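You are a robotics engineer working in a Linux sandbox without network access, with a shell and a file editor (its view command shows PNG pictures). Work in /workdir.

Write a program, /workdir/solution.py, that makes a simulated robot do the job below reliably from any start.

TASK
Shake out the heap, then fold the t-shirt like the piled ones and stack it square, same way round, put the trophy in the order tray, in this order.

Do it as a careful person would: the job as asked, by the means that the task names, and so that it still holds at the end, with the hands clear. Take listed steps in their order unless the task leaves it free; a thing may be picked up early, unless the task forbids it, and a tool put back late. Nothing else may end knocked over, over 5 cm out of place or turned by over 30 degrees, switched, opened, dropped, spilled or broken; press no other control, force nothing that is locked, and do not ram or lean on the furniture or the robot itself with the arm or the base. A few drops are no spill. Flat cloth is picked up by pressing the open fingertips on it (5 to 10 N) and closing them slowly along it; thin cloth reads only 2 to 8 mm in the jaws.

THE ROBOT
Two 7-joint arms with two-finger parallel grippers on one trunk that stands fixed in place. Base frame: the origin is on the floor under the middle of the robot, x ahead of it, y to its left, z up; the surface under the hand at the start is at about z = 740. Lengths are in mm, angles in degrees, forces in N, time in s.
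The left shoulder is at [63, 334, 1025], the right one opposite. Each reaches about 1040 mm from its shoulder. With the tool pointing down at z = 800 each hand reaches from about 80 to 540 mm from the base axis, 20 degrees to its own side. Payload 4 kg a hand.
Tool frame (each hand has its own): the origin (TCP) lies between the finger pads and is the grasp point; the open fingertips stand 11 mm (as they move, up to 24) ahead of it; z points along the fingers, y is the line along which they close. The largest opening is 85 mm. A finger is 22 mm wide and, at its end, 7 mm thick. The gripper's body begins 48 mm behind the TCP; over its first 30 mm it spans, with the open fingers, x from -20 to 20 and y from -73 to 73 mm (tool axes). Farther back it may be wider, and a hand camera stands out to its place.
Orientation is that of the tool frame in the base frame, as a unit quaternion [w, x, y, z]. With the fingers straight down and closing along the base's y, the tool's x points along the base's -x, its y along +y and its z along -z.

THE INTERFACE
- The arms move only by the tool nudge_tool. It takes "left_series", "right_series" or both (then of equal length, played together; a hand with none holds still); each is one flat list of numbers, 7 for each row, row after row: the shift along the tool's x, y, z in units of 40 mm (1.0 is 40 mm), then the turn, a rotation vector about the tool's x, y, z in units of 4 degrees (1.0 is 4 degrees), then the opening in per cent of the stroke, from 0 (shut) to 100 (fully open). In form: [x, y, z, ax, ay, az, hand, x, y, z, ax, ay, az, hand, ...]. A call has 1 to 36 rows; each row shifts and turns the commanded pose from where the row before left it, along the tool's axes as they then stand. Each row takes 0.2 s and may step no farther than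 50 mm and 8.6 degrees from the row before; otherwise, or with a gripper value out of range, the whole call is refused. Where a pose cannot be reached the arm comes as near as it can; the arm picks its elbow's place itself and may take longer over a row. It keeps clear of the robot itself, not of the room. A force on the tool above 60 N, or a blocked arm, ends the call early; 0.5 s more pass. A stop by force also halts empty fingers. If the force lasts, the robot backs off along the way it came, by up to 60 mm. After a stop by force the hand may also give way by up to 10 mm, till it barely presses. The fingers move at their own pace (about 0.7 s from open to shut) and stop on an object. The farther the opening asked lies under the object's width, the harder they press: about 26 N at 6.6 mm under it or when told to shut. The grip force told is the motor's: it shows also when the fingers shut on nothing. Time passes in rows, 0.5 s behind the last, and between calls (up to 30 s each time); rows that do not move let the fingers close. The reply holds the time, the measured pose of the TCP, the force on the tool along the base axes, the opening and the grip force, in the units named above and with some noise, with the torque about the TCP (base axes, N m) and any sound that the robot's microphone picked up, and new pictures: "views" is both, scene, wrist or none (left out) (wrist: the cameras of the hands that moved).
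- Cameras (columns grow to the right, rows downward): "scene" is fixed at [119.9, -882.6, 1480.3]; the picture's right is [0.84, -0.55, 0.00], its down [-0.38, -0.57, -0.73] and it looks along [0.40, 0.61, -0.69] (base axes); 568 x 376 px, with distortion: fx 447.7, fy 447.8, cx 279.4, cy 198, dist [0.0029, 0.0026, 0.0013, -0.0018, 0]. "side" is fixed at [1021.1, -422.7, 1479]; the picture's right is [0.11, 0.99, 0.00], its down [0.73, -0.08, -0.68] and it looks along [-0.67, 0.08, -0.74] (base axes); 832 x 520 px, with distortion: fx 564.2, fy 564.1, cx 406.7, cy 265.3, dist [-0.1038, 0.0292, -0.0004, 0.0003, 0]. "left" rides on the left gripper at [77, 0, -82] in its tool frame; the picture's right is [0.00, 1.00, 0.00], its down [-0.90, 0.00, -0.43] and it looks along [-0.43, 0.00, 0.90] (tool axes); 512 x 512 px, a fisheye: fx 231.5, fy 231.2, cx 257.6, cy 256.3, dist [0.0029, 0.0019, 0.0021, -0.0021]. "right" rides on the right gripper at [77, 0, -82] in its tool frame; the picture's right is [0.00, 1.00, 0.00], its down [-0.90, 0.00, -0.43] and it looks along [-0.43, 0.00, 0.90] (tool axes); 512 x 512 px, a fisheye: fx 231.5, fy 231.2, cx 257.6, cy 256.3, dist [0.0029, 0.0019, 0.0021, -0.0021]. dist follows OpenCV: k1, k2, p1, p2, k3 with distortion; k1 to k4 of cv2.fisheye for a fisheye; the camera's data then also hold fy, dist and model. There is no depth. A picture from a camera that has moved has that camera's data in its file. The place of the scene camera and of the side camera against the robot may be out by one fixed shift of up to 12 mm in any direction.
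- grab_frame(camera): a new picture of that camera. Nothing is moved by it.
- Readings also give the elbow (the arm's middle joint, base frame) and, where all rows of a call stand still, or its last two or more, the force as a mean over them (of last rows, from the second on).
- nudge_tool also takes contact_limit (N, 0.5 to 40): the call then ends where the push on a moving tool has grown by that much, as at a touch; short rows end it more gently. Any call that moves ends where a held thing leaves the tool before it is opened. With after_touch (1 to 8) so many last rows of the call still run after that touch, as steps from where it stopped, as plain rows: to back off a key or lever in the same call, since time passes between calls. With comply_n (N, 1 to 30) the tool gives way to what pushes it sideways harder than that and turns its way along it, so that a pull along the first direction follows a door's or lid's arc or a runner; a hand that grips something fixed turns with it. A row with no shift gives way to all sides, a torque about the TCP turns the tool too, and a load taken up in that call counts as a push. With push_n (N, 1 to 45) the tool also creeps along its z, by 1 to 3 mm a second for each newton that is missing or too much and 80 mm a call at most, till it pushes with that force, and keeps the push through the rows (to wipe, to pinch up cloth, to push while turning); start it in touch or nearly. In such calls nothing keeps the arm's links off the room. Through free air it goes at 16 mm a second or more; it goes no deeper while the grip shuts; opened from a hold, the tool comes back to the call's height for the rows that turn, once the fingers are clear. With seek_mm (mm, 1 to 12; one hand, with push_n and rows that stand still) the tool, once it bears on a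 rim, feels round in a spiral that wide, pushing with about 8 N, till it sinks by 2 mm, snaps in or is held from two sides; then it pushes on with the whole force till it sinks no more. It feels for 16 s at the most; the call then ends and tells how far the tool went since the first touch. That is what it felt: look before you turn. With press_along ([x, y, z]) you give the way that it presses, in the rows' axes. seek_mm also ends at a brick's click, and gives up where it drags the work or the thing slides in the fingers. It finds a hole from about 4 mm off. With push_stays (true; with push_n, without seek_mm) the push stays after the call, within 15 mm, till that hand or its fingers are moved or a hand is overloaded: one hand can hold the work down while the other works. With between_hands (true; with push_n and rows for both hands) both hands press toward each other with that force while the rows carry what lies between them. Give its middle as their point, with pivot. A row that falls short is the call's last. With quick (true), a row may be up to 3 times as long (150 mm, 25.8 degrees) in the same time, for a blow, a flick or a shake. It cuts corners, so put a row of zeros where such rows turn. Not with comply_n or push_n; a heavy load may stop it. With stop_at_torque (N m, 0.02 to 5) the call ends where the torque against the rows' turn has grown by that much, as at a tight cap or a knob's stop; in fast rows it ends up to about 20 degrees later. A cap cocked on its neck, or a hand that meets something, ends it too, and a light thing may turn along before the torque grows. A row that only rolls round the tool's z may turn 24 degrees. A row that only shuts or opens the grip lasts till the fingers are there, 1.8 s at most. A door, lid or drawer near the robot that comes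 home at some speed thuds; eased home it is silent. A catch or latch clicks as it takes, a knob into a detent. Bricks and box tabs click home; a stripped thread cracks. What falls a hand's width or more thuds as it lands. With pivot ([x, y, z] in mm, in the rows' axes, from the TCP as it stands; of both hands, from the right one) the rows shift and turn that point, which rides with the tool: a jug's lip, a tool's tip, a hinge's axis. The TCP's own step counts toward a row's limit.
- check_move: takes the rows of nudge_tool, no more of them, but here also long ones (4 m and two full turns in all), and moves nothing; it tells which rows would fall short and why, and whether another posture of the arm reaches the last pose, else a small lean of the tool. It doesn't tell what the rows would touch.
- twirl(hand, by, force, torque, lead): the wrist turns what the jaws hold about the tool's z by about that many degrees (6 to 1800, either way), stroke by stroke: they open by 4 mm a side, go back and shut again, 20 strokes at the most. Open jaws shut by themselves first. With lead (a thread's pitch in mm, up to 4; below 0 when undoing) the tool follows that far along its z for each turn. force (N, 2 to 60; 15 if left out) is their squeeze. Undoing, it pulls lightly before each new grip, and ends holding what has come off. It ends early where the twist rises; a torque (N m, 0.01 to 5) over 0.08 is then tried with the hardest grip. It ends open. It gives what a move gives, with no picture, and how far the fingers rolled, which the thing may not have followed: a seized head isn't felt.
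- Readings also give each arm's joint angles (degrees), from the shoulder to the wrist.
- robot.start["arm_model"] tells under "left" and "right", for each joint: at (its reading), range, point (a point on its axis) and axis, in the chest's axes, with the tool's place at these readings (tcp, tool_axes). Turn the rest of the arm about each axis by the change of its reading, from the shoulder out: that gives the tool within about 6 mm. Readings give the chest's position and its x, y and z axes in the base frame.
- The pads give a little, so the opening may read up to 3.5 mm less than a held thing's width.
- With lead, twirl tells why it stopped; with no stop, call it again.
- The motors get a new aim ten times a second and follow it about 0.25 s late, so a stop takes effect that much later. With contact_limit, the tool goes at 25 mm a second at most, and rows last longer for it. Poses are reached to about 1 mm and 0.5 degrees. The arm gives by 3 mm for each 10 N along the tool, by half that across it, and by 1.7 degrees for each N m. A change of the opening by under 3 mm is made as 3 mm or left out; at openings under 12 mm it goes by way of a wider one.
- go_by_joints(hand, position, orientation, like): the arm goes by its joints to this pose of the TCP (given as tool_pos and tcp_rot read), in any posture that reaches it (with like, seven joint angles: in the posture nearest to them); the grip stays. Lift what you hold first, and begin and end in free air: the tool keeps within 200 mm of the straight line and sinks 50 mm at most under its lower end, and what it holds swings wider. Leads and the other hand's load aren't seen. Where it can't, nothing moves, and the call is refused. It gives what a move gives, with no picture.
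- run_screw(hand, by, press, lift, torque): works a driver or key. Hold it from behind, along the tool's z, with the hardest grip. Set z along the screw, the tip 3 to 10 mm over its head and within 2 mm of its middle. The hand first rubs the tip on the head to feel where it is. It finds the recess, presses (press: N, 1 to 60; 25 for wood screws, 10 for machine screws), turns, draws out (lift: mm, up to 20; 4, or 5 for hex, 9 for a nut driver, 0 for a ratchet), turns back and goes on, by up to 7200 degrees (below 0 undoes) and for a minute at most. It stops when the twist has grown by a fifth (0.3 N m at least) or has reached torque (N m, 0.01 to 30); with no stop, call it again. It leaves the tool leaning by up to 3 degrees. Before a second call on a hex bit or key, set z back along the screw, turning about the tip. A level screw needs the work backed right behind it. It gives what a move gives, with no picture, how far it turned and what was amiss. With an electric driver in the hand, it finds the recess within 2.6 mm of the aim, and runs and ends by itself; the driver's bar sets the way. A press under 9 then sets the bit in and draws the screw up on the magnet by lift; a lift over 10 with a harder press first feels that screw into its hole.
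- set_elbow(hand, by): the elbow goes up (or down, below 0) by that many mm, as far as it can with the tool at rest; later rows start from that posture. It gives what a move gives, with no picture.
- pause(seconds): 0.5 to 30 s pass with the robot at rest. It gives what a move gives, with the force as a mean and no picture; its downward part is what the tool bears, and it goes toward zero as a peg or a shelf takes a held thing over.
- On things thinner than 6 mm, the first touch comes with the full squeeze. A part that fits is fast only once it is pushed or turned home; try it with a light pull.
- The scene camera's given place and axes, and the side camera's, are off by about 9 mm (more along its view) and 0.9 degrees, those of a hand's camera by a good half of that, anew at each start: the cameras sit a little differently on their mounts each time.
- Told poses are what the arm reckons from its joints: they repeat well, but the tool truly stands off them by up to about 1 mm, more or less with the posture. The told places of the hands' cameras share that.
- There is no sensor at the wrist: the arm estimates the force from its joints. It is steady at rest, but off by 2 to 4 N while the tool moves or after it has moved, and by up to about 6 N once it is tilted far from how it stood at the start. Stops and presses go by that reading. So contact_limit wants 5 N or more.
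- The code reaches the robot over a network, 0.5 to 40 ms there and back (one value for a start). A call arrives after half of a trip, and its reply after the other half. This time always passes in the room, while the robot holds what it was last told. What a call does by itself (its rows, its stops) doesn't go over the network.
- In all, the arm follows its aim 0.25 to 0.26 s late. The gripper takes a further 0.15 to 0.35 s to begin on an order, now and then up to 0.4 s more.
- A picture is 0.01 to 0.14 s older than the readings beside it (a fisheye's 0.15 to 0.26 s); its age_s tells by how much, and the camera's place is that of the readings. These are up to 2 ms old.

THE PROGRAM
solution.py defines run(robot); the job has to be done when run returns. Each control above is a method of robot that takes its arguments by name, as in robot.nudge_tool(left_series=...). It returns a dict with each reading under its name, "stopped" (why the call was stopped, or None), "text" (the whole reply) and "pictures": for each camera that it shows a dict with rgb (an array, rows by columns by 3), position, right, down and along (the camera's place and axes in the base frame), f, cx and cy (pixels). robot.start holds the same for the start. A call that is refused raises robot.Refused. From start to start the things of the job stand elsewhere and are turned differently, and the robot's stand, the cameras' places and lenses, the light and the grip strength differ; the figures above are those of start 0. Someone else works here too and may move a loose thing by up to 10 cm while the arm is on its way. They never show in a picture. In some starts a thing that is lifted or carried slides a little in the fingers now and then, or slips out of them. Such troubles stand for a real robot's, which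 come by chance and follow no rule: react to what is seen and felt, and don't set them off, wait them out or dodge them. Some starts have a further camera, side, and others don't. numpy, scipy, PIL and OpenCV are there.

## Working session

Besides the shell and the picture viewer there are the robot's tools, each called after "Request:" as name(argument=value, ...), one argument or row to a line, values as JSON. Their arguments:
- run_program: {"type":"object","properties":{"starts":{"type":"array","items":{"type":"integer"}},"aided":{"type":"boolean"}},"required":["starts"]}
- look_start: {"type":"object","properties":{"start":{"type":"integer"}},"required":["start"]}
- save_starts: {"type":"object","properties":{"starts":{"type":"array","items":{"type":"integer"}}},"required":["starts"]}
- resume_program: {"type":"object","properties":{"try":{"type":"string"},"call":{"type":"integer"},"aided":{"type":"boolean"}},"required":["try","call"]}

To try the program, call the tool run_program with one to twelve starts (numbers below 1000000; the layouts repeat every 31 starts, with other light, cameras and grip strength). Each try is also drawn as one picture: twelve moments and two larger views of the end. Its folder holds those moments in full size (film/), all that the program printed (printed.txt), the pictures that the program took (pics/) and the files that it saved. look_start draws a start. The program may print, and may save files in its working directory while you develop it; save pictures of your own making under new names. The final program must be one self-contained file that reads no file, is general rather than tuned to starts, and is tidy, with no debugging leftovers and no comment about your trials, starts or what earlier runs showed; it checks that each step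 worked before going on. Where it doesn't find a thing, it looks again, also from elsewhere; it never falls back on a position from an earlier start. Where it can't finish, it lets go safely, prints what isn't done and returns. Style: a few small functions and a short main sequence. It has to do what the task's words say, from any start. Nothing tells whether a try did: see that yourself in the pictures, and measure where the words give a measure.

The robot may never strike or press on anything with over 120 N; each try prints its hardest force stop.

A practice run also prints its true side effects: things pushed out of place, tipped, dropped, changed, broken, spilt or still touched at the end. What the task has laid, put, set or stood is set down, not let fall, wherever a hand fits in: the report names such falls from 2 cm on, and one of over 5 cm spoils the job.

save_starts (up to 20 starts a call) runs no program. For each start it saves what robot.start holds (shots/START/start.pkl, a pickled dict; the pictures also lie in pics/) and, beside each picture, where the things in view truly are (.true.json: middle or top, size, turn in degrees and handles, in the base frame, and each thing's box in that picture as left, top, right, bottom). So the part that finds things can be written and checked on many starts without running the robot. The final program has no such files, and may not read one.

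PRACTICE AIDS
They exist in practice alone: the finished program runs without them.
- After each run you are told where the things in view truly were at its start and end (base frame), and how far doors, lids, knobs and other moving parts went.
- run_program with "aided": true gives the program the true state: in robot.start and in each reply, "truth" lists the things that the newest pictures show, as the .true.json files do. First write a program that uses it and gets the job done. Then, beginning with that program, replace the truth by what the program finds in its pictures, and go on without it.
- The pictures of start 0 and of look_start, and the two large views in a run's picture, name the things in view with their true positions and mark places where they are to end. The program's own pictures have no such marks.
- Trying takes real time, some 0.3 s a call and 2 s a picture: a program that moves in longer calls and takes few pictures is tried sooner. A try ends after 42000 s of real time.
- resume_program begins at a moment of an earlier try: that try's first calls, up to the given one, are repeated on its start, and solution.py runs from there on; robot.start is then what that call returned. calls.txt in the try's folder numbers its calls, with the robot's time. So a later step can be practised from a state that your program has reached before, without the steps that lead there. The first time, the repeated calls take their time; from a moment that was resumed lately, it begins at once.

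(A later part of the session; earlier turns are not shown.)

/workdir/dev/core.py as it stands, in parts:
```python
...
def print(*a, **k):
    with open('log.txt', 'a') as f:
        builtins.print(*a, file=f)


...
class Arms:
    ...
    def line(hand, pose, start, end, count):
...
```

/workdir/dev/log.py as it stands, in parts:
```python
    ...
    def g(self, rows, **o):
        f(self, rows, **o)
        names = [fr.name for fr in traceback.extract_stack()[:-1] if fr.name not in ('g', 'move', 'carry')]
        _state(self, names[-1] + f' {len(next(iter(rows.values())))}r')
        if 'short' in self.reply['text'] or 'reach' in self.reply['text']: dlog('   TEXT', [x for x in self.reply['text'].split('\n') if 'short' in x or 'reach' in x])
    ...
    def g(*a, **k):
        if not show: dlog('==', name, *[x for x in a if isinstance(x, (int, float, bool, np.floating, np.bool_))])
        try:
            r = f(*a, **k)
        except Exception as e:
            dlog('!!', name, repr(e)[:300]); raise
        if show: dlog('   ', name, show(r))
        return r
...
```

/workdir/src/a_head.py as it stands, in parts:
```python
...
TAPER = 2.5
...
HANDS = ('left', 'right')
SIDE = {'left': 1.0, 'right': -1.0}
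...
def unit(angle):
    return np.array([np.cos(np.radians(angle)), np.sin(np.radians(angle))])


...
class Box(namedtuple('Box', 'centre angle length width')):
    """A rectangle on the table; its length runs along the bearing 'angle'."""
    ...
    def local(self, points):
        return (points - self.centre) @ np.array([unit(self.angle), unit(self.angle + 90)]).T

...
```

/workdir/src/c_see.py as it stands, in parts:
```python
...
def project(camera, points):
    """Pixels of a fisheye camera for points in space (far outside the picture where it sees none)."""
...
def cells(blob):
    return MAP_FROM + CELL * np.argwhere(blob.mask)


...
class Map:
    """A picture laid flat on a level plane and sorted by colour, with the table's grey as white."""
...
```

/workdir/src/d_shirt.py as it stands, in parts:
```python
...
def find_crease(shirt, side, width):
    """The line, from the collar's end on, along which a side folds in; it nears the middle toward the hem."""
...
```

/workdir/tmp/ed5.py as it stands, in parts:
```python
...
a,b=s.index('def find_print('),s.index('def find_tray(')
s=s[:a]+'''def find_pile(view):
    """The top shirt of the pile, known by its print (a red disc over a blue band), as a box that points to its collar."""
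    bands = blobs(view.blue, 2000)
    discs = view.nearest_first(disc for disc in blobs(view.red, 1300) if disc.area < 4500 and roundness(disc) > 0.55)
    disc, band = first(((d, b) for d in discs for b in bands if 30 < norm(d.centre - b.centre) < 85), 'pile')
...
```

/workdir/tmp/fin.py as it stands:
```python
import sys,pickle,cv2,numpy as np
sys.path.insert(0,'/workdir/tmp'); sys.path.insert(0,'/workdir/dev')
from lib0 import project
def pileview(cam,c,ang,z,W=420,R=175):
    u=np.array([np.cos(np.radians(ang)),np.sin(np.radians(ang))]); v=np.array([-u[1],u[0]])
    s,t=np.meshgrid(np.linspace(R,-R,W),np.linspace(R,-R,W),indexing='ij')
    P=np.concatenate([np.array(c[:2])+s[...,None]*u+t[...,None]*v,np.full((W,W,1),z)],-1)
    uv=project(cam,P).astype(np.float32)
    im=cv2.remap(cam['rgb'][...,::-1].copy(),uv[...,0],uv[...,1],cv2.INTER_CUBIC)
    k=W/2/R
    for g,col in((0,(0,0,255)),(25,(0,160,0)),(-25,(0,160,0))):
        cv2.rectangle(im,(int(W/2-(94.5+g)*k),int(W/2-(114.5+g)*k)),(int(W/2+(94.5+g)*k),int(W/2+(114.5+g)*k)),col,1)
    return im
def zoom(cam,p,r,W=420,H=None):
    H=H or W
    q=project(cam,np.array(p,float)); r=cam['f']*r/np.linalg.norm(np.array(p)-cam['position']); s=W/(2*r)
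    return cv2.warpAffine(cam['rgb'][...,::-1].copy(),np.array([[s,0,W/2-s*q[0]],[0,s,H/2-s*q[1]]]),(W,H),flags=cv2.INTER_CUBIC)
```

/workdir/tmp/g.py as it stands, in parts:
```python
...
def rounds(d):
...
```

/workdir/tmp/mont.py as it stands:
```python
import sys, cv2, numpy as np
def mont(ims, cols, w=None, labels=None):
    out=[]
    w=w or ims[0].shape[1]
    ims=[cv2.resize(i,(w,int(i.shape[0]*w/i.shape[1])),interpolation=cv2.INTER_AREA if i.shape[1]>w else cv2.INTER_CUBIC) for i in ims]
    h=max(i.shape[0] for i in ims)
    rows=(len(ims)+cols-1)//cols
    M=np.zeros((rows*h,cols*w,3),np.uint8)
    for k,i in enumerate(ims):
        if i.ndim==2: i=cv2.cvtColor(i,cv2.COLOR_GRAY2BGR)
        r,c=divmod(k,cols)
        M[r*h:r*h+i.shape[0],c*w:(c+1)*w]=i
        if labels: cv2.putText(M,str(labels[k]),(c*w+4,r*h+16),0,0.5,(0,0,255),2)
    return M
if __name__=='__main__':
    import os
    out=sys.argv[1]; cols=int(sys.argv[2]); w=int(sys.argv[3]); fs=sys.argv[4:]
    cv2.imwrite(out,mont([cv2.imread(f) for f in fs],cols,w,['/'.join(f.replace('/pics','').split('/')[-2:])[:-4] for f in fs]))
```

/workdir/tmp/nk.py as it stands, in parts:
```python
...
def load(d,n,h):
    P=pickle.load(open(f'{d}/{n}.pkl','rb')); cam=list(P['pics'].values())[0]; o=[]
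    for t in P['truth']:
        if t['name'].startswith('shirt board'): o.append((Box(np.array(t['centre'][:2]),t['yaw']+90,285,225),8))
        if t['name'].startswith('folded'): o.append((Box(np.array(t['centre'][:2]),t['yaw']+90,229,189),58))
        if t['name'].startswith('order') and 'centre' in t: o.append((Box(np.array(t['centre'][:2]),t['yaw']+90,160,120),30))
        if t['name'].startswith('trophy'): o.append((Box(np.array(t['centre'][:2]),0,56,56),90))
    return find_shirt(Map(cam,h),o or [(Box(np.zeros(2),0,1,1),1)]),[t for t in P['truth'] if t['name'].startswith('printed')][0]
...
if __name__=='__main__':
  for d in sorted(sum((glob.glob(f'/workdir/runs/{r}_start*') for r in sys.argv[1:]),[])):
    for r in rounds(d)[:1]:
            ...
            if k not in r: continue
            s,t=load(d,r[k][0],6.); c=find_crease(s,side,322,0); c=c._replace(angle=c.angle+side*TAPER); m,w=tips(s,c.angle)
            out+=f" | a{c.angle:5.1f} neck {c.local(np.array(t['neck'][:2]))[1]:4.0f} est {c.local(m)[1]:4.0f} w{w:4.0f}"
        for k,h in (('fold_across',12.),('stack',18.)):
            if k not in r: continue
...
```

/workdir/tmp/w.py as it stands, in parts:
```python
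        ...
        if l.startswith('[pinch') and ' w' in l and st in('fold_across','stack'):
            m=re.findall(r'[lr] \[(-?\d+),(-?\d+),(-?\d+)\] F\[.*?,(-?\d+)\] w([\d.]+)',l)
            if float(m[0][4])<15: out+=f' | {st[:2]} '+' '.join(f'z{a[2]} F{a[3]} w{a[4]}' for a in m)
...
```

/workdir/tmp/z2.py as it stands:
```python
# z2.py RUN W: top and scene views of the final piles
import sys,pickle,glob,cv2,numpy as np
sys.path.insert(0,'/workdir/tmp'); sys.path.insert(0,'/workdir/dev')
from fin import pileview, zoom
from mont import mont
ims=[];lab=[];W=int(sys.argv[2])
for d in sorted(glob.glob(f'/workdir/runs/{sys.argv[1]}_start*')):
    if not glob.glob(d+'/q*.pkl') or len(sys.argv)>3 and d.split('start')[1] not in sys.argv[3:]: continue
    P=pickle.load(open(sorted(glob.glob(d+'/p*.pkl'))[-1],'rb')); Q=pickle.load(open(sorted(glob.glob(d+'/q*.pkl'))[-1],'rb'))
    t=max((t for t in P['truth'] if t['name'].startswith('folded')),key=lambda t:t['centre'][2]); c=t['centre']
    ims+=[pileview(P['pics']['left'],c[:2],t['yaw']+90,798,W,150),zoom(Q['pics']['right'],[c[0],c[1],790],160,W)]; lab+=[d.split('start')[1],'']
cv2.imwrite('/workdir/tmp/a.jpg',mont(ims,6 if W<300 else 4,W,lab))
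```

View /workdir/tmp/a.jpg

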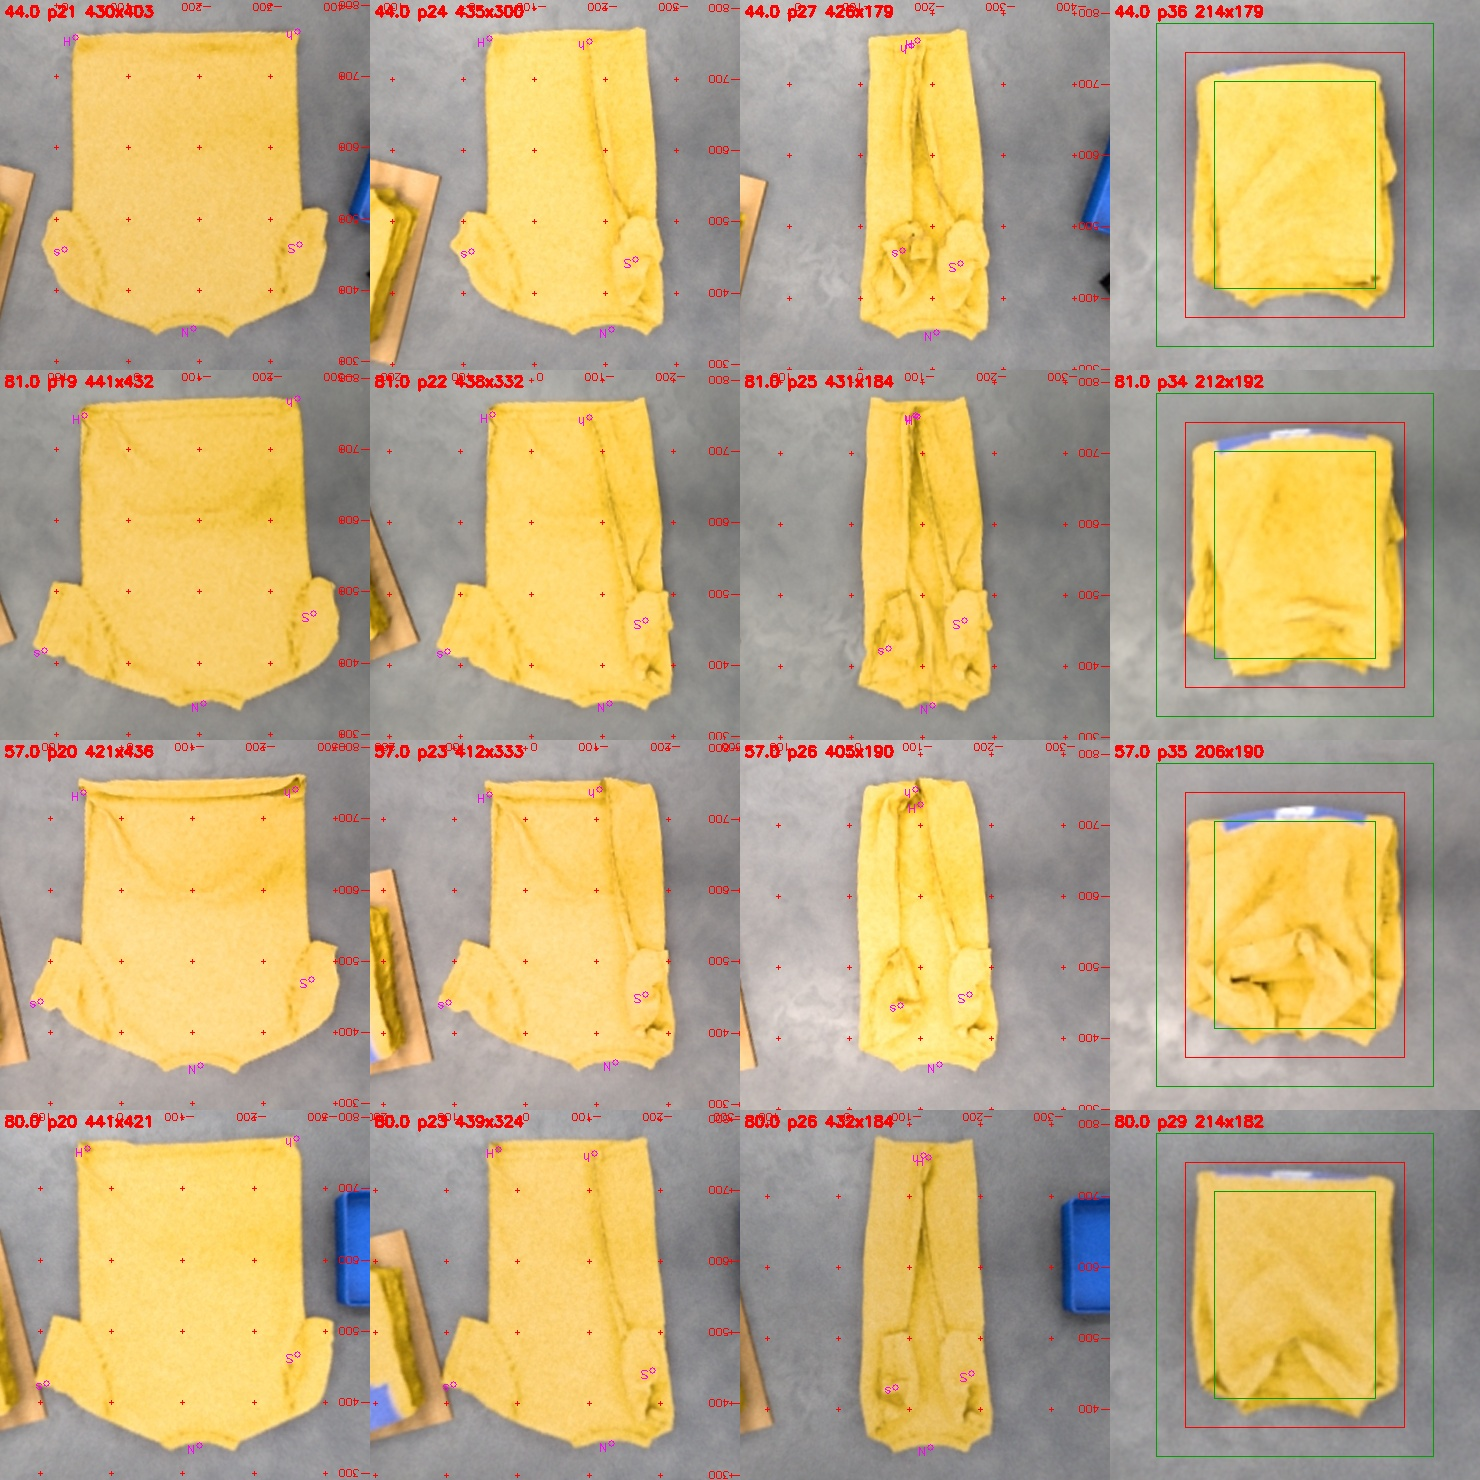

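```bash
cd /workdir; sed -i 's/find_crease(s,side,322,0)/find_crease(s,side,322)/' tmp/nk.py; python3 tmp/nk.py 033; for s in 45 48 49 57 59 60 78 80 82; do echo $s $(grep -E '^<q0' runs/033_start$s/log.txt | head -1 | cut -c1-200); done
cat > tmp/hang.py <<'E'
import sys,pickle,cv2,numpy as np
sys.path.insert(0,'/workdir/tmp')
from mont import mont
ims=[];lab=[]
for s in sys.argv[3:]:
    P=pickle.load(open(f'/workdir/runs/{sys.argv[1]}_start{s}/q{sys.argv[2]}.pkl','rb'))
    for c in ('left','right'): ims.append(P['pics'][c]['rgb'][...,::-1].copy()); lab.append(s+' '+c)
cv2.imwrite('/workdir/tmp/a.jpg',mont(ims,4,380,lab))
E
python3 tmp/hang.py 033 01 45 48 60 80
```

```text
_start44 | a  1.5 neck   92 est   95 w 106 | a  2.0 neck  -98 est  -95 w 106 | a  1.1 (sq  0.5) 430x182 neck  -15 | a -0.5 (sq -1.0) 214x180 neck  -14
_start45 | a  1.2 neck   96 est   95 w 108 | a  1.2 neck  -96 est  -96 w 108 | a  2.5 (sq  2.4) 441x183 neck    3 | a  0.5 (sq  3.7) 217x202 neck   -9
_start48 | a  2.4 neck   99 est   96 w 102 | a  0.4 neck  -92 est  -95 w  96 | a  0.6 (sq -0.8) 433x214 neck   -1 | a  1.3 (sq  4.1) 210x210 neck   -2
_start49 | a  0.3 neck   94 est   95 w  96 | a  1.4 neck  -99 est  -95 w 108 | a -5.2 (sq -5.8) 440x186 neck  -22 | a -7.1 (sq -7.7) 212x190 neck  -17
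_start57 | a  2.1 neck   96 est   95 w 100 | a  1.9 neck  -97 est  -95 w 110 | a  2.7 (sq  2.4) 409x194 neck  -12 | a  2.0 (sq  2.3) 206x191 neck  -14
_start59 | a  0.9 neck  100 est   95 w  88 | a  0.4 neck  -93 est  -95 w  98 | a  0.0 (sq -2.2) 444x180 neck   -9 | a -3.0 (sq -1.4) 220x197 neck  -14
_start60 | a -0.1 neck   93 est   95 w 104 | a -0.8 neck  -97 est  -96 w 108 | a -0.6 (sq -0.8) 431x169 neck   -6 | a -0.3 (sq -0.2) 214x168 neck   -5
_start78 | a -1.2 neck   96 est   96 w 104 | a -1.9 neck  -97 est  -95 w 104 | a -0.9 (sq -2.3) 433x184 neck   -1 | a -3.3 (sq -3.3) 214x189 neck   -2
_start79 | a -0.7 neck   98 est   96 w 108 | a  0.5 neck  -96 est  -95 w 110 | a -1.2 (sq -2.1) 443x192 neck   -6 | a  3.1 (sq  4.3) 226x195 neck   -5
_start80 | a  3.1 neck   99 est   95 w  94 | a  1.7 neck  -96 est  -95 w 104 | a  0.6 (sq  1.1) 438x184 neck   -5 | a  1.8 (sq  0.2) 218x182 neck   -4
_start81 | a  4.0 neck  103 est   95 w  92 | a  2.0 neck  -91 est  -97 w  96 | a  1.7 (sq  0.2) 438x189 neck   -7 | a  1.0 (sq -0.1) 212x194 neck  -11
_start82 | a  1.2 neck   98 est   95 w  88 | a  1.3 neck  -93 est  -95 w  98 | a  1.8 (sq -0.2) 442x187 neck   -6 | a -1.1 (sq  0.2) 224x202 neck  -14
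45 <q01 stack> {'top_z': 1049, 'own_corners': [[638, 425, 839], [677, 378, 845], [700, 337, 940], [633, 442, 894]], 'neck': [698, 388, 832]}
48 <q01 stack> {'top_z': 1049, 'own_corners': [[711, 426, 827], [736, 346, 850], [756, 305, 926], [726, 371, 884]], 'neck': [747, 337, 829]}
49 <q01 stack> {'top_z': 1049, 'own_corners': [[617, 301, 850], [629, 258, 851], [649, 217, 910], [611, 330, 892]], 'neck': [653, 280, 819]}
57 <q01 stack> {'top_z': 1042, 'own_corners': [[611, 365, 826], [614, 249, 821], [638, 234, 926], [608, 363, 905]], 'neck': [650, 304, 825]}
59 <q01 stack> {'top_z': 1050, 'own_corners': [[568, 255, 851], [577, 183, 874], [591, 134, 918], [595, 261, 890]], 'neck': [610, 203, 814]}
60 <q01 stack> {'top_z': 1045, 'own_corners': [[661, 357, 834], [665, 302, 850], [694, 250, 895], [687, 352, 897]], 'neck': [689, 304, 810]}
78 <q01 stack> {'top_z': 1049, 'own_corners': [[652, 191, 842], [650, 127, 846], [661, 115, 936], [668, 189, 920]], 'neck': [671, 143, 822]}
80 <q01 stack> {'top_z': 1047, 'own_corners': [[607, 288, 855], [623, 218, 830], [651, 189, 901], [616, 330, 899]], 'neck': [638, 288, 811]}
82 <q01 stack> {'top_z': 1058, 'own_corners': [[641, 261, 848], [650, 230, 870], [661, 181, 926], [645, 312, 911]], 'neck': [682, 256, 828]}
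```

View /workdir/tmp/a.jpg

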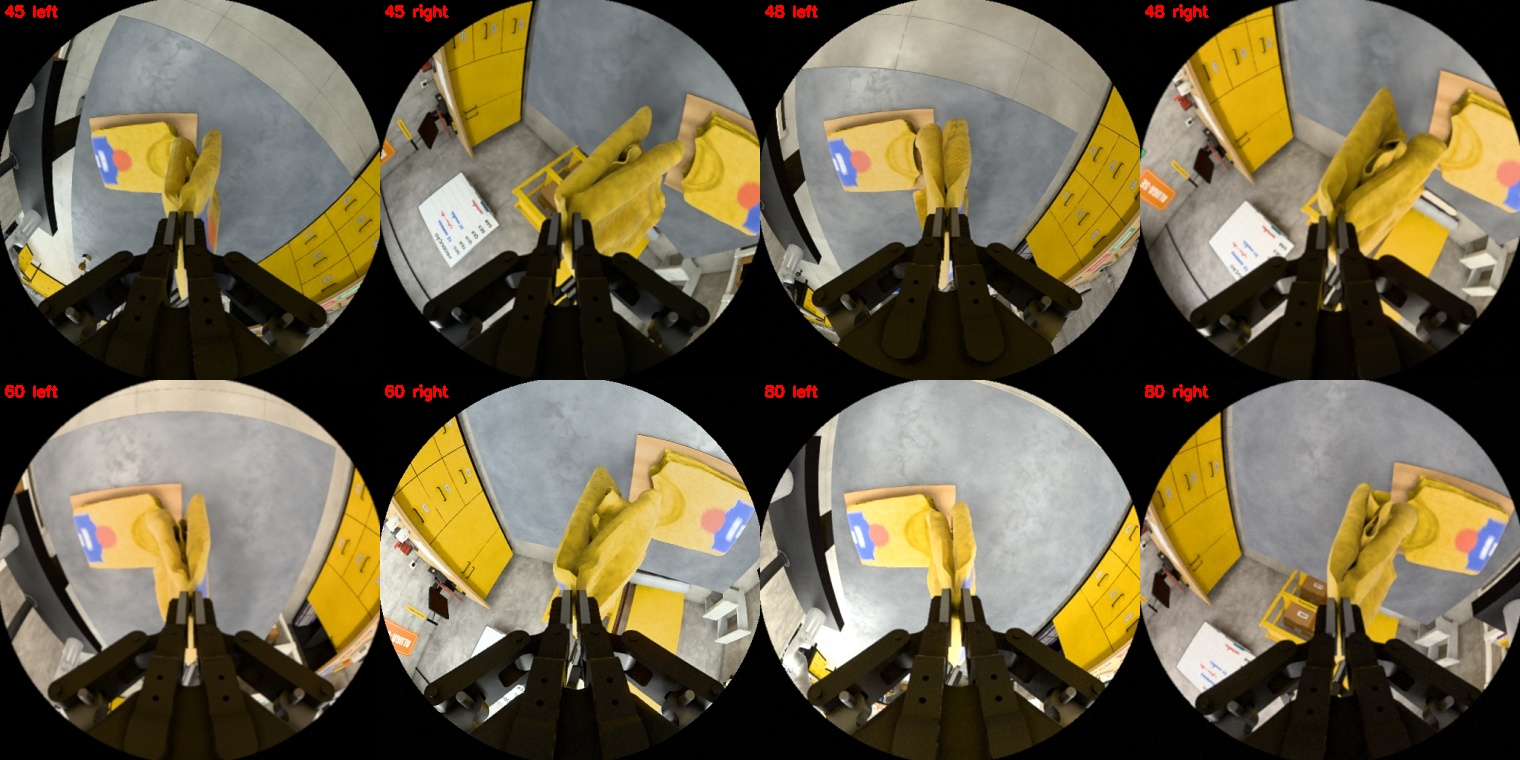

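```bash
cd /workdir; cat > tmp/hang2.py <<'E'
import sys,pickle,glob
sys.path.insert(0,'/workdir/tmp')
from mont import mont
exec(''.join(open(f'/workdir/src/{f}.py').read() for f in ('a_head','b_arms','c_see','d_shirt','e_steps')))
np.set_printoptions(precision=0,suppress=True,linewidth=200)
ims=[];lab=[]
for d in sorted(glob.glob(f'/workdir/runs/{sys.argv[1]}_start*')):
    Q=[pickle.load(open(f,'rb')) for f in sorted(glob.glob(d+'/q*.pkl'))]
    if not Q: continue
    t=max((t for t in Q[0]['truth'] if t['name'].startswith('folded')),key=lambda t:t['centre'][2]); T=Box(np.array(t['centre'][:2]),t['yaw']+90,229,189)
    out=d[-3:]
    for P in Q:
        s=[t for t in P['truth'] if t['name'].startswith('printed')][0]
        out+=f"  neck {T.local(np.array(s['neck'][:2]))} z{s['neck'][2]-788:.0f}"
    for h in HANDS:
        v=Map(Q[0]['pics'][h],298-200.); L=T.local(v.xy[v.warm]); L=L[(L[:,0]>150)&(L[:,0]<200)&(np.abs(L[:,1])<150)]
        out+=f" {h} {np.max(SIDE[h]*L[:,1]):.0f}"
    print(out)
E
python3 tmp/hang2.py 033; python3 tmp/z2.py 033 290
```

```text
t45  neck [189. -24.] z44  neck [109. -23.] z1  neck [109. -22.] z1 left 95 right 97
t48  neck [170. -16.] z41  neck [110. -12.] z1  neck [111. -10.] z1 left 99 right 77
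t49  neck [183.  -7.] z31  neck [105.   5.] z1  neck [105.   3.] z1 left 123 right 85
t57  neck [186. -10.] z37  neck [109. -11.] z5  neck [108. -14.] z2 left 121 right 90
t59  neck [177.  -9.] z26  neck [116.  -9.] z0  neck [112. -11.] z1 left 95 right 82
t60  neck [163.   2.] z22  neck [121.   6.] z-11  neck [119.  16.] z-6 left 114 right 78
t78  neck [167.  -4.] z34  neck [106.  -1.] z1  neck [103.  -1.] z1 left 91 right 85
t80  neck [171.   5.] z23  neck [117.   3.] z2  neck [118.   8.] z2 left 119 right 91
t82  neck [173.  15.] z40  neck [98.  4.] z1  neck [99.  6.] z1 left 114 right 66
```

View /workdir/tmp/a.jpg

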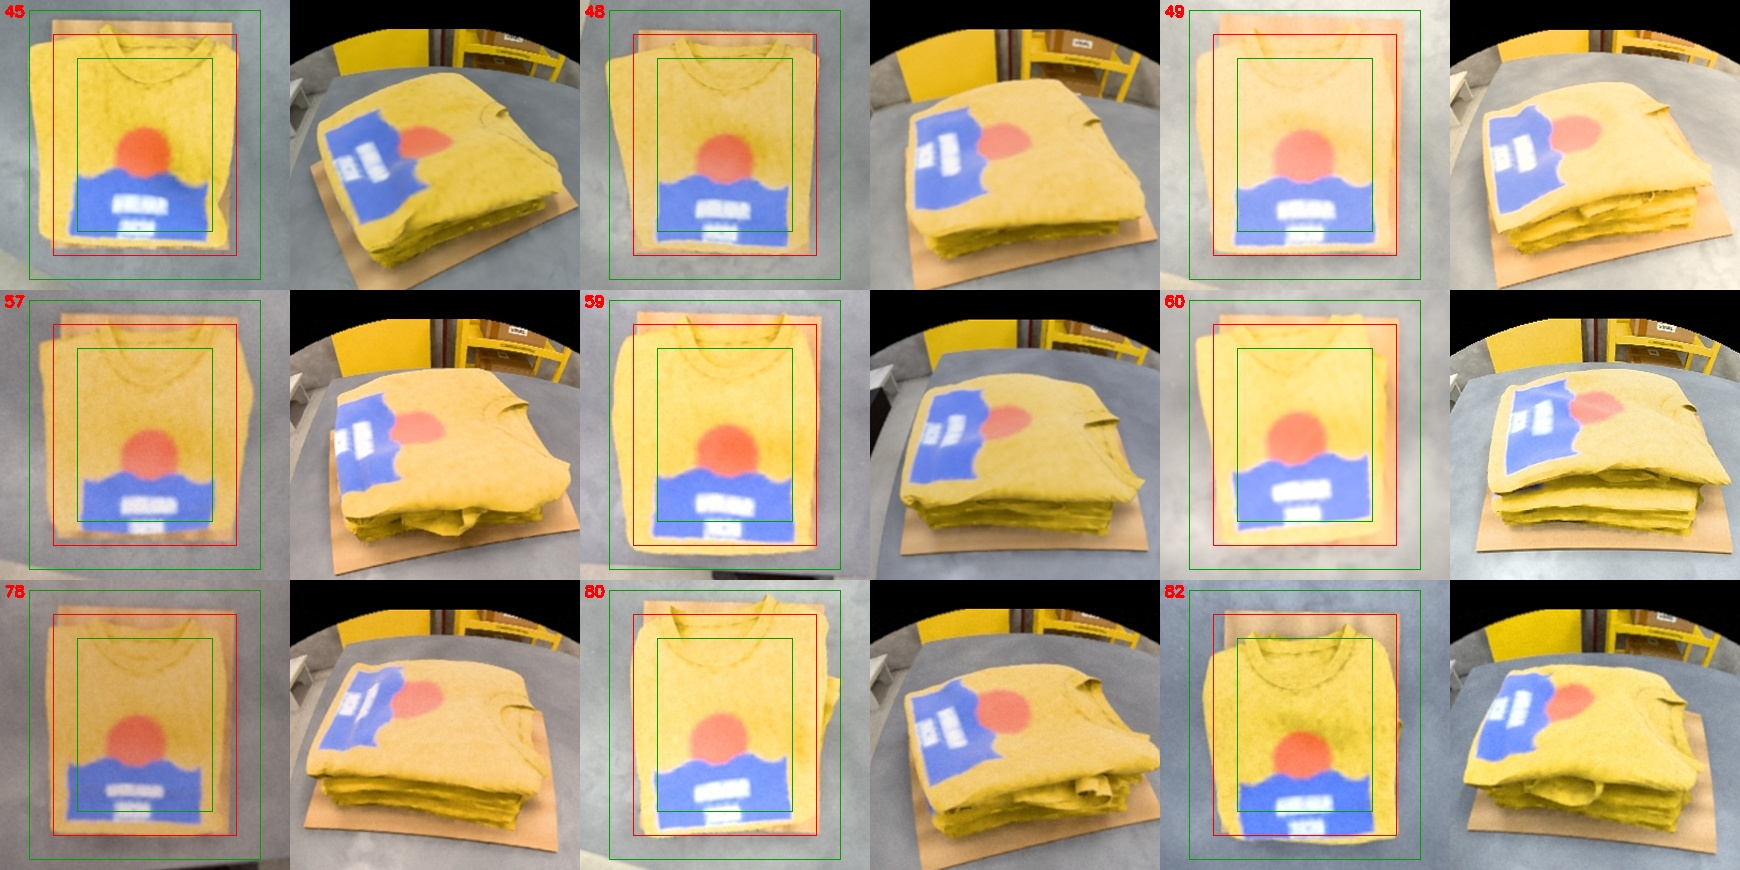

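```bash
cd /workdir; cat > tmp/prof.py <<'E'
from nk import *
ST=(50,100,150,220,300,410)
acc={}
def prof(s,F,st):
    q=F.local(cells(s)); f=lambda a,g:(lambda v:g(v) if len(v) else np.nan)(q[np.abs(q[:,0]-a)<8,1])
    return np.array([f(a,np.max) for a in st]),-np.array([f(a,np.min) for a in st])
for d in sorted(sum((glob.glob(f'/workdir/runs/{r}_start*') for r in sys.argv[1:]),[])):
    for r in rounds(d)[:1]:
        if 'stack' not in r: continue
        s,t=load(d,r['fsR'][0],6.); c=find_crease(s,-1,322); a=c.angle-TAPER; out=d[-4:]+f' L{c.length:.0f}'
        for k,h,st in (('fsL',10.,ST),('fold_across',12.,ST),('stack',16.,(50,100,150,195))):
            s,t=load(d,r[k][0],h); F=Box(np.array(t['neck'][:2]),a,0,0); l,rr=prof(s,F,st)
            if k!='fsL': out+=f' | L{l}'; acc.setdefault(k+'L',[]).append(l)
            out+=f' R{rr}'; acc.setdefault(k+'R',[]).append(rr)
        print(out.replace('.',''))
for k,v in acc.items(): print(k,np.nanmean(v,0),np.nanstd(v,0))
E
cd tmp; python3 prof.py 033 032
```

```text
rt42 L439 R[82 80 76 78 75 64] | L[108 104  99  94  81  59] R[81 78 77 79 80 77] | L[101  97  90  84] R[84 84 86 88]
rt44 L434 R[96 95 93 94 86 77] | L[78 75 73 74 72 61] R[98 97 95 96 90 81] | L[101  96  90  90] R[99 98 94 90]
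rt45 L444 R[87 85 82 81 76 65] | L[102  94  89  86  81  68] R[92 90 87 88 85 80] | L[99 91 84 81] R[105 103 100 100]
rt47 L437 R[73 75 68 69 61 50] | L[115 108 101  95  85  68] R[73 77 72 77 73 64] | L[112 105  98  91] R[74 82 81 88]
rt48 L440 R[95 92 89 86 80 67] | L[79 79 76 76 70 60] R[96 95 90 86 78 62] | L[80 80 77 76] R[99 98 95 90]
rt50 L444 R[86 87 89 89 86 75] | L[106  99  95  89  79  60] R[87 89 90 91 89 78] | L[110 105 101  99] R[89 90 88 86]
rt51 L440 R[87 84 85 86 86 80] | L[93 90 85 82 74 54] R[89 86 83 86 86 84] | L[108 101  94  89] R[90 89 90 93]
rt56 L441 R[88 87 84 80 76 64] | L[107 101  92  85  75  62] R[87 86 84 80 75 60] | L[104  98  89  86] R[86 85 86 84]
rt57 L434 R[86 95 85 85 84 75] | L[99 93 86 81 75 62] R[85 94 85 86 83 72] | L[97 93 86 83] R[85 94 84 83]
rt58 L426 R[87 84 82 82 83 72] | L[115 110 102  94  83  64] R[87 84 82 82 83 72] | L[114 107  99  93] R[84 85 85 87]
rt72 L431 R[89 89 80 81 77 69] | L[101  95  87  81  74  57] R[84 84 79 84 82 75] | L[102  94  86  81] R[87 93 86 88]
rt44 L431 R[75 76 69 69 67 58] | L[103 100  94  92  86  83] R[74 77 70 72 66 55] | L[102  99  93  92] R[75 80 73 68]
rt45 L445 R[91 90 89 87 82 72] | L[89 80 81 86 84 76] R[91 92 89 89 82 72] | L[110 103  98  99] R[92 91 88 89]
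rt48 L437 R[100  95  92  90  85  75] | L[106  94  86  77  70  53] R[106 104 100  97  93  78] | L[106  98  94  88] R[103 100  94  90]
rt49 L448 R[75 79 74 70 70 65] | L[108 106  97  93  79  56] R[74 78 75 81 87 90] | L[105 101  92  86] R[81 89 92 92]
rt57 L420 R[86 81 81 78 77 nan] | L[108 105 105 104 101  nan] R[84 80 79 76 71 nan] | L[108 108 108  90] R[83 81 79 72]
rt59 L449 R[85 88 82 81 81 72] | L[98 92 89 92 91 77] R[78 83 79 78 80 73] | L[107 105  98  99] R[81 92 88 89]
rt60 L435 R[80 78 74 78 75 71] | L[89 87 85 83 80 68] R[79 77 73 75 72 66] | L[89 87 85 85] R[79 77 77 79]
rt78 L437 R[89 88 85 84 80 68] | L[91 90 85 85 78 71] R[91 88 87 84 78 64] | L[95 90 87 82] R[95 92 91 92]
rt79 L448 R[93 90 85 81 76 66] | L[102  98  95  92  85  74] R[91 88 83 81 78 72] | L[106 106 107 103] R[89 86 79 73]
rt80 L444 R[91 87 84 82 78 74] | L[91 93 86 83 76 58] R[89 86 83 84 84 84] | L[91 92 87 81] R[88 89 89 92]
rt81 L441 R[92 98 94 90 91 83] | L[99 90 85 83 76 62] R[86 92 87 86 87 79] | L[107  96  92  89] R[88 92 87 87]
rt82 L436 R[89 88 87 81 80 68] | L[95 98 95 94 92 84] R[87 86 85 79 76 64] | L[108 111 104  93] R[88 91 92 89]
fsLR [87. 86. 83. 82. 79. 70.] [7. 6. 7. 6. 7. 7.]
fold_acrossL [99. 95. 90. 87. 80. 65.] [10.  9.  8.  7.  7.  9.]
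fold_acrossR [86. 86. 83. 83. 81. 73.] [8. 7. 7. 6. 6. 9.]
stackL [103.  98.  93.  89.] [8. 7. 8. 7.]
stackR [88. 90. 87. 86.] [8. 6. 6. 7.]
```

```bash
cd /workdir; for v in 018 024 028; do echo "#### $v"; sed -n '/^def fold_side/,/^def see_f/p' src_$v/e_steps.py | head -40; done; ls runs/033_start44 runs/033_start44/film; sed -n '/== fold_side -1/,/== fold_across/p' runs/033_start44/log.txt | cut -c1-260
```

```text
#### 018
def fold_side(arms, table, side, body_width):
    """Fold the left (1) or right (-1) side in, until nothing of it lies beyond the pile's half width."""
    near, far = HANDS[::-1] if side > 0 else HANDS
    shirt = table.see_shirt()
    body = square_up(shirt.outline, 0.0)
    along, out = body.local(cells(shirt)).T * [[1], [side]]
    middle = np.percentile(out[along > body.length / 2 - 120], 99.7) - body_width / 2
    collar, u, v = body.at(-body.length / 2, side * middle), unit(body.angle), side * unit(body.angle + 90)
    for _ in range(3):
        along, out = ((cells(shirt) - collar) @ np.array([u, v]).T).T
        spots, arcs = {}, {}
        for hand, place, inset, slack in ((near, 107, 8, 10), (far, body.length - 24, 10, 11)):
            edge = np.argmax(out - 0.6 * np.abs(along - place))
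            if out[edge] > table.pile.width / 2 + 22:
                start = collar + along[edge] * u + (out[edge] - inset) * v
                radius = max(6, out[edge] - inset - slack - table.pile.width / 2)
                lean = side * np.clip(8 + 0.07 * side * start[1], 22, 42)
                spots[hand] = aim(start, 6, 180 + 90 * side, (0, lean)) if hand == near else aim(start, 6, 180, (0, 0))
                arcs[hand] = [aim(start - radius * (1 - np.cos(np.pi * t)) * v,
                                  10 + 10 * t * (1 if hand == near else 0.6) + 0.7 * radius * np.sin(np.pi * t))
                              for t in np.linspace(0, 1, 7)[1:]]
        if not spots:
            return
        arms.pinch(spots, 33)
        if arms.holding() == sorted(spots):
            arms.move(*({hand: arcs[hand][k] for hand in spots} for k in range(6)), pace=30.0)
        arms.withdraw(30)
        shirt = table.see_shirt()
    raise Trouble('a side of the shirt did not fold in')


def see_folded(table, length, height):
#### 024
def fold_side(arms, table, side, body_width):
    """Fold the left (1) or right (-1) side in, one hand at the sleeve and one at the hem."""
    near, far = HANDS[::-1] if side > 0 else HANDS
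    shirt = table.see_shirt()
    body = square_up(shirt.outline, 0.0)
    along, out = body.local(cells(shirt)).T * [[1], [side]]
    middle = np.percentile(out[along > body.length / 2 - 220], 99) + 2 - body_width / 2
    axis, inward = body._replace(centre=body.at(-body.length / 2, side * middle)), -side * unit(body.angle + 90)
    along, out = axis.local(cells(shirt)).T * [[1], [side]]
    half, spots, arcs = table.pile.width / 2 - 5, {}, {}
    for hand, place in ((near, 107), (far, body.length - 24)):
        edge = np.argmax(out - 0.6 * np.abs(along - place))
        start = axis.at(along[edge], side * (out[edge] - 11))
        radius = (body_width / 2 if hand == near else out[edge] - 11) - half - 8
        lean = side * np.clip(8 + 0.07 * side * start[1], 22, 42)
        spots[hand] = aim(start, 6, 180 + 90 * side, (0, lean)) if hand == near else aim(start, 6, 180, (0, 0))
        arcs[hand] = [aim(start + radius * (1 - np.cos(t)) * inward, 10 + 3 * t + 0.7 * radius * np.sin(t))
                      for t in np.linspace(0, np.pi, 7)[1:]]
    arms.pinch(spots, 33)
    arms.carry(*({hand: arcs[hand][k] for hand in HANDS} for k in range(6)), pace=30.0)
    excess = {}
    for hand, (start, end) in ((near, (20, 200)), (far, (body.length - 90, body.length))):
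        view = Map(arms.picture(hand), 10.0)
        along, out = axis.local(view.xy[view.warm]).T * [[1], [side]]
        excess[hand] = np.percentile(out[(along > start) & (along < end) & (out > half - 30) & (out < half + 45)], 95) - half
    dlog('excess', excess, 'axis', axis.centre, axis.angle)
    arms.carry({hand: aim(arms.goal[hand][:2] + 2 * np.clip(excess[hand], -8, 25) * inward, 17) for hand in HANDS}, pace=15.0)
    arms.withdraw(30)


def see_folded(table, length, height):
#### 028
def fold_side(arms, table, side, width):
    """Fold the left (1) or right (-1) side in, one hand at the sleeve and one at the hem."""
    near, far = HANDS[::-1] if side > 0 else HANDS
    shirt = table.see_shirt()
    body = square_up(shirt.outline, 0.0)
    along, out = body.local(cells(shirt)).T * [[1], [side]]
    middle = np.percentile(out[along > body.length / 2 - 220], 99) + 2 - width / 2
    axis, inward = body._replace(centre=body.at(-body.length / 2, side * middle)), -side * unit(body.angle + 90)
    along, out = axis.local(cells(shirt)).T * [[1], [side]]
    half, spots, arcs = table.pile.width / 2 - 5, {}, {}
    for hand, place in ((near, 107), (far, body.length - 24)):
        edge = np.argmax(out - 0.6 * np.abs(along - place))
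        start = axis.at(along[edge], side * (out[edge] - 11))
        radius = (width / 2 if hand == near else out[edge] - 11) - half - 8
        lean = side * np.clip(8 + 0.07 * side * start[1], 22, 42)
        spots[hand] = aim(start, 6, 180 + 90 * side, (0, lean)) if hand == near else aim(start, 6, 180, (0, 0))
        arcs[hand] = [aim(start + radius * (1 - np.cos(t)) * inward, 10 + 3 * t + 0.7 * radius * np.sin(t))
                      for t in np.linspace(0, np.pi, 7)[1:]]
    arms.pinch(spots, 33)
    arms.carry(*({hand: arcs[hand][k] for hand in HANDS} for k in range(6)), pace=30.0)
    excess = {}
    for hand, (start, end) in ((near, (20, 200)), (far, (body.length - 90, body.length))):
        view = Map(arms.picture(hand), 10.0)
        along, out = axis.local(view.xy[view.warm]).T * [[1], [side]]
        excess[hand] = np.percentile(out[(along > start) & (along < end) & (out > half - 30) & (out < half + 45)], 95) - half
    arms.carry({hand: aim(arms.goal[hand][:2] + 2 * np.clip(excess[hand], -8, 25) * inward, 17) for hand in HANDS}, pace=15.0)
    arms.withdraw(30)


def see_folded(table, lengths, height):
runs/033_start44:
calls.txt
film
film.png
log.txt
p01.pkl
p02.pkl
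p03.pkl
p04.pkl
p05.pkl
p06.pkl
p07.pkl
p08.pkl
p09.pkl
p10.pkl
p11.pkl
p12.pkl
p13.pkl
p14.pkl
p15.pkl
p16.pkl
p17.pkl
p18.pkl
p19.pkl
p20.pkl
p21.pkl
p22.pkl
p23.pkl
p24.pkl
p25.pkl
p26.pkl
p27.pkl
p28.pkl
p29.pkl
p30.pkl
p31.pkl
p32.pkl
p33.pkl
p34.pkl
p35.pkl
p36.pkl
p37.pkl
p38.pkl
pics
printed.txt
solution.py

runs/033_start44/film:
00_0s.png
01_26s.png
02_62s.png
03_95s.png
04_114s.png
05_145s.png
06_188s.png
07_227s.png
08_269s.png
09_323s.png
10_405s.png
11_472s.png
== fold_side -1 321.84444444444443
<p21 right t=218.7 real=783>
    find_shirt [ 553. -183.] area 139192.0 print 0.0 box [ 548. -180.] 0.7 430x403 {'centre': [543, -184, 745], 'top_z': 774, 'own_corners': [[755, -26, 750], [764, -338, 747], [465, -341, 741], [457, -11, 751]], 'neck': [346, -192, 742]}
[pinch 7r] t=232.5 real=798  | l [439,-368,13] F[1,3,0] w28.1 J[39,70,-37,59,21,30,30] | r [742,-330,6] F[-1,-2,1] w28.1 J[3,67,10,44,-10,69,4] | c201 sw35,-8
[pinch 5r] t=238.8 real=884  | l [441,-372,10] F[1,5,5] w4.3 J[40,70,-36,58,21,30,29] | r [743,-329,3] F[0,-1,7] w2.3 J[3,67,10,44,-10,69,4] | c197 sw35,-8
[_staged_carry 10r] t=241.5 real=919  | l [431,-234,16] F[-1,-1,4] w4.3 J[25,60,-38,87,21,17,32] | r [731,-201,14] F[0,-1,1] w2.3 J[14,67,10,42,-10,72,-7] | c235 sw33,-8
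<p22 left t=242.5 real=935>
<p23 right t=243.7 real=954>
[_staged_carry 2r] t=244.7 real=969  | l [433,-250,16] F[-2,3,4] w4.3 J[27,61,-37,84,21,18,31] | r [732,-204,18] F[-1,-2,0] w2.3 J[14,66,10,43,-9,71,-7] | c225 sw32,-8
[grip 1r] t=245.8 real=983  | l [433,-251,17] F[-2,2,2] w25.4 J[27,61,-37,85,21,17,31] | r [732,-204,18] F[0,-3,0] w25.4 J[14,66,10,43,-9,71,-7] | c227 sw32,-8
[withdraw 6r] t=248.1 real=995  | l [399,-181,180] F[-1,2,-1] w85.0 J[15,41,-48,94,15,30,31] | r [768,-274,180] F[-2,0,1] w84.6 J[6,59,10,29,-9,86,-2] | c259 sw31,-7
== fold_side 1 321.84444444444443
<p24 right t=256.8 real=1002>
    find_shirt [ 554. -150.] area 103796.0 print 0.0 box [ 552. -129.] 2.3 435x300 {'centre': [542, -167, 747], 'top_z': 777, 'own_corners': [[758, -37, 751], [753, -178, 756], [447, -242, 749], [459, -11, 752]], 'neck': [349, -209, 742]}
[pinch 7r] t=270.4 real=1018  | l [743,-47,7] F[-2,1,3] w28.1 J[32,72,12,33,-13,62,-25] | r [463,7,11] F[0,-3,2] w28.1 J[8,49,-31,104,8,21,56] | c196 sw-9,23
[pinch 5r] t=273.1 real=1045  | l [745,-48,5] F[-3,1,6] w2.3 J[32,73,12,32,-13,62,-24] | r [464,10,7] F[-1,-4,6] w2.3 J[8,50,-30,104,8,20,55] | c196 sw-9,23
[_staged_carry 9r] t=275.6 real=1076  | l [743,-166,15] F[0,1,-1] w2.3 J[39,75,12,29,-13,53,-32] | r [462,-126,18] F[-1,-2,0] w2.3 J[-13,46,-36,112,11,23,68] | c219 sw-9,26
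<p25 right t=276.6 real=1092>
<p26 left t=277.8 real=1110>
[_staged_carry 4r] t=279.3 real=1132  | l [743,-166,16] F[0,1,0] w2.3 J[38,74,11,31,-14,52,-31] | r [463,-175,16] F[0,-2,0] w2.3 J[-22,47,-38,114,12,24,73] | c246 sw-9,28
[grip 1r] t=280.4 real=1145  | l [743,-166,16] F[0,1,0] w25.4 J[38,74,11,31,-14,52,-31] | r [463,-175,16] F[-1,-3,0] w25.4 J[-22,47,-38,114,12,24,73] | c246 sw-9,28
[withdraw 6r] t=282.3 real=1156  | l [778,-91,180] F[-2,2,1] w85.0 J[33,61,12,32,-12,61,-27] | r [426,-250,180] F[0,-2,0] w85.0 J[-48,28,-56,111,1,51,85] | c374 sw-8,26
== fold_across
```

```bash
cd /workdir; cat > tmp/hold.py <<'E'
# hold.py RUN starts: near hand's view while holding each side fold, with the crease
from nk import *
from mont import mont
import re
ims=[];lab=[];W=250
def draw(cam,c,side,h=10.,marks=()):
    a,o=np.meshgrid(np.linspace(260,-20,W),np.linspace(140,-140,W),indexing='ij')
    xy=c.centre+a[...,None]*unit(c.angle)+o[...,None]*unit(c.angle+90)
    u,v=project(cam,np.dstack([xy,a*0+740+h])); im=cv2.remap(cam['rgb'][...,::-1].copy(),u.astype(np.float32),v.astype(np.float32),cv2.INTER_LINEAR)
    cv2.line(im,(W//2,0),(W//2,W),(255,0,0),1)
    for m in marks:
        q=c.local(m); cv2.circle(im,(int((140-q[1])/280*W),int((260-q[0])/280*W)),4,(0,0,255),1)
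    return im
for s in sys.argv[2:]:
    d=f'/workdir/runs/{sys.argv[1]}_start{s}'; L=open(d+'/log.txt').read().split('\n')
    for side in (-1,1):
        i=max(k for k,l in enumerate(L) if l.startswith(f'== fold_side {side}')); w=float(L[i].split()[-1])
        j=min(k for k in range(i+1,len(L)) if L[k].startswith('== '))
        P=[l[1:].split()[0] for l in L[i:j] if l.startswith('<p')]; nxt=[l[1:].split()[0] for l in L[j:] if l.startswith('<p')][0]
        k0=max(k for k in range(i,j) if 'find_shirt' in L[k]); p0=L[k0-1][1:].split()[0]; p1=P[P.index(p0)+1]
        sh,t=load(d,p0,6.); c=find_crease(sh,side,w)
        pos=[np.array(re.findall(r'[lr] \[(-?\d+),(-?\d+),',l)[side>0],float) for l in L[i:j] if l.startswith('[pinch 5r') or 'carry' in l[:20] or l.startswith('[fold_side')]
        cam=lambda n:list(pickle.load(open(f'{d}/{n}.pkl','rb'))['pics'].values())[0]
        ims+=[draw(cam(p0),c,side,6.,pos[:1]),draw(cam(p1),c,side,10.,pos[1:]),draw(cam(nxt),c,side,10.,pos[-1:])]; lab+=[f'{s} {side}','','']
cv2.imwrite('/workdir/tmp/a.jpg',mont(ims,6,W,lab))
E
cd tmp; python3 hold.py 033 44 45 49 57 59 82
```

```text
(no output)
```

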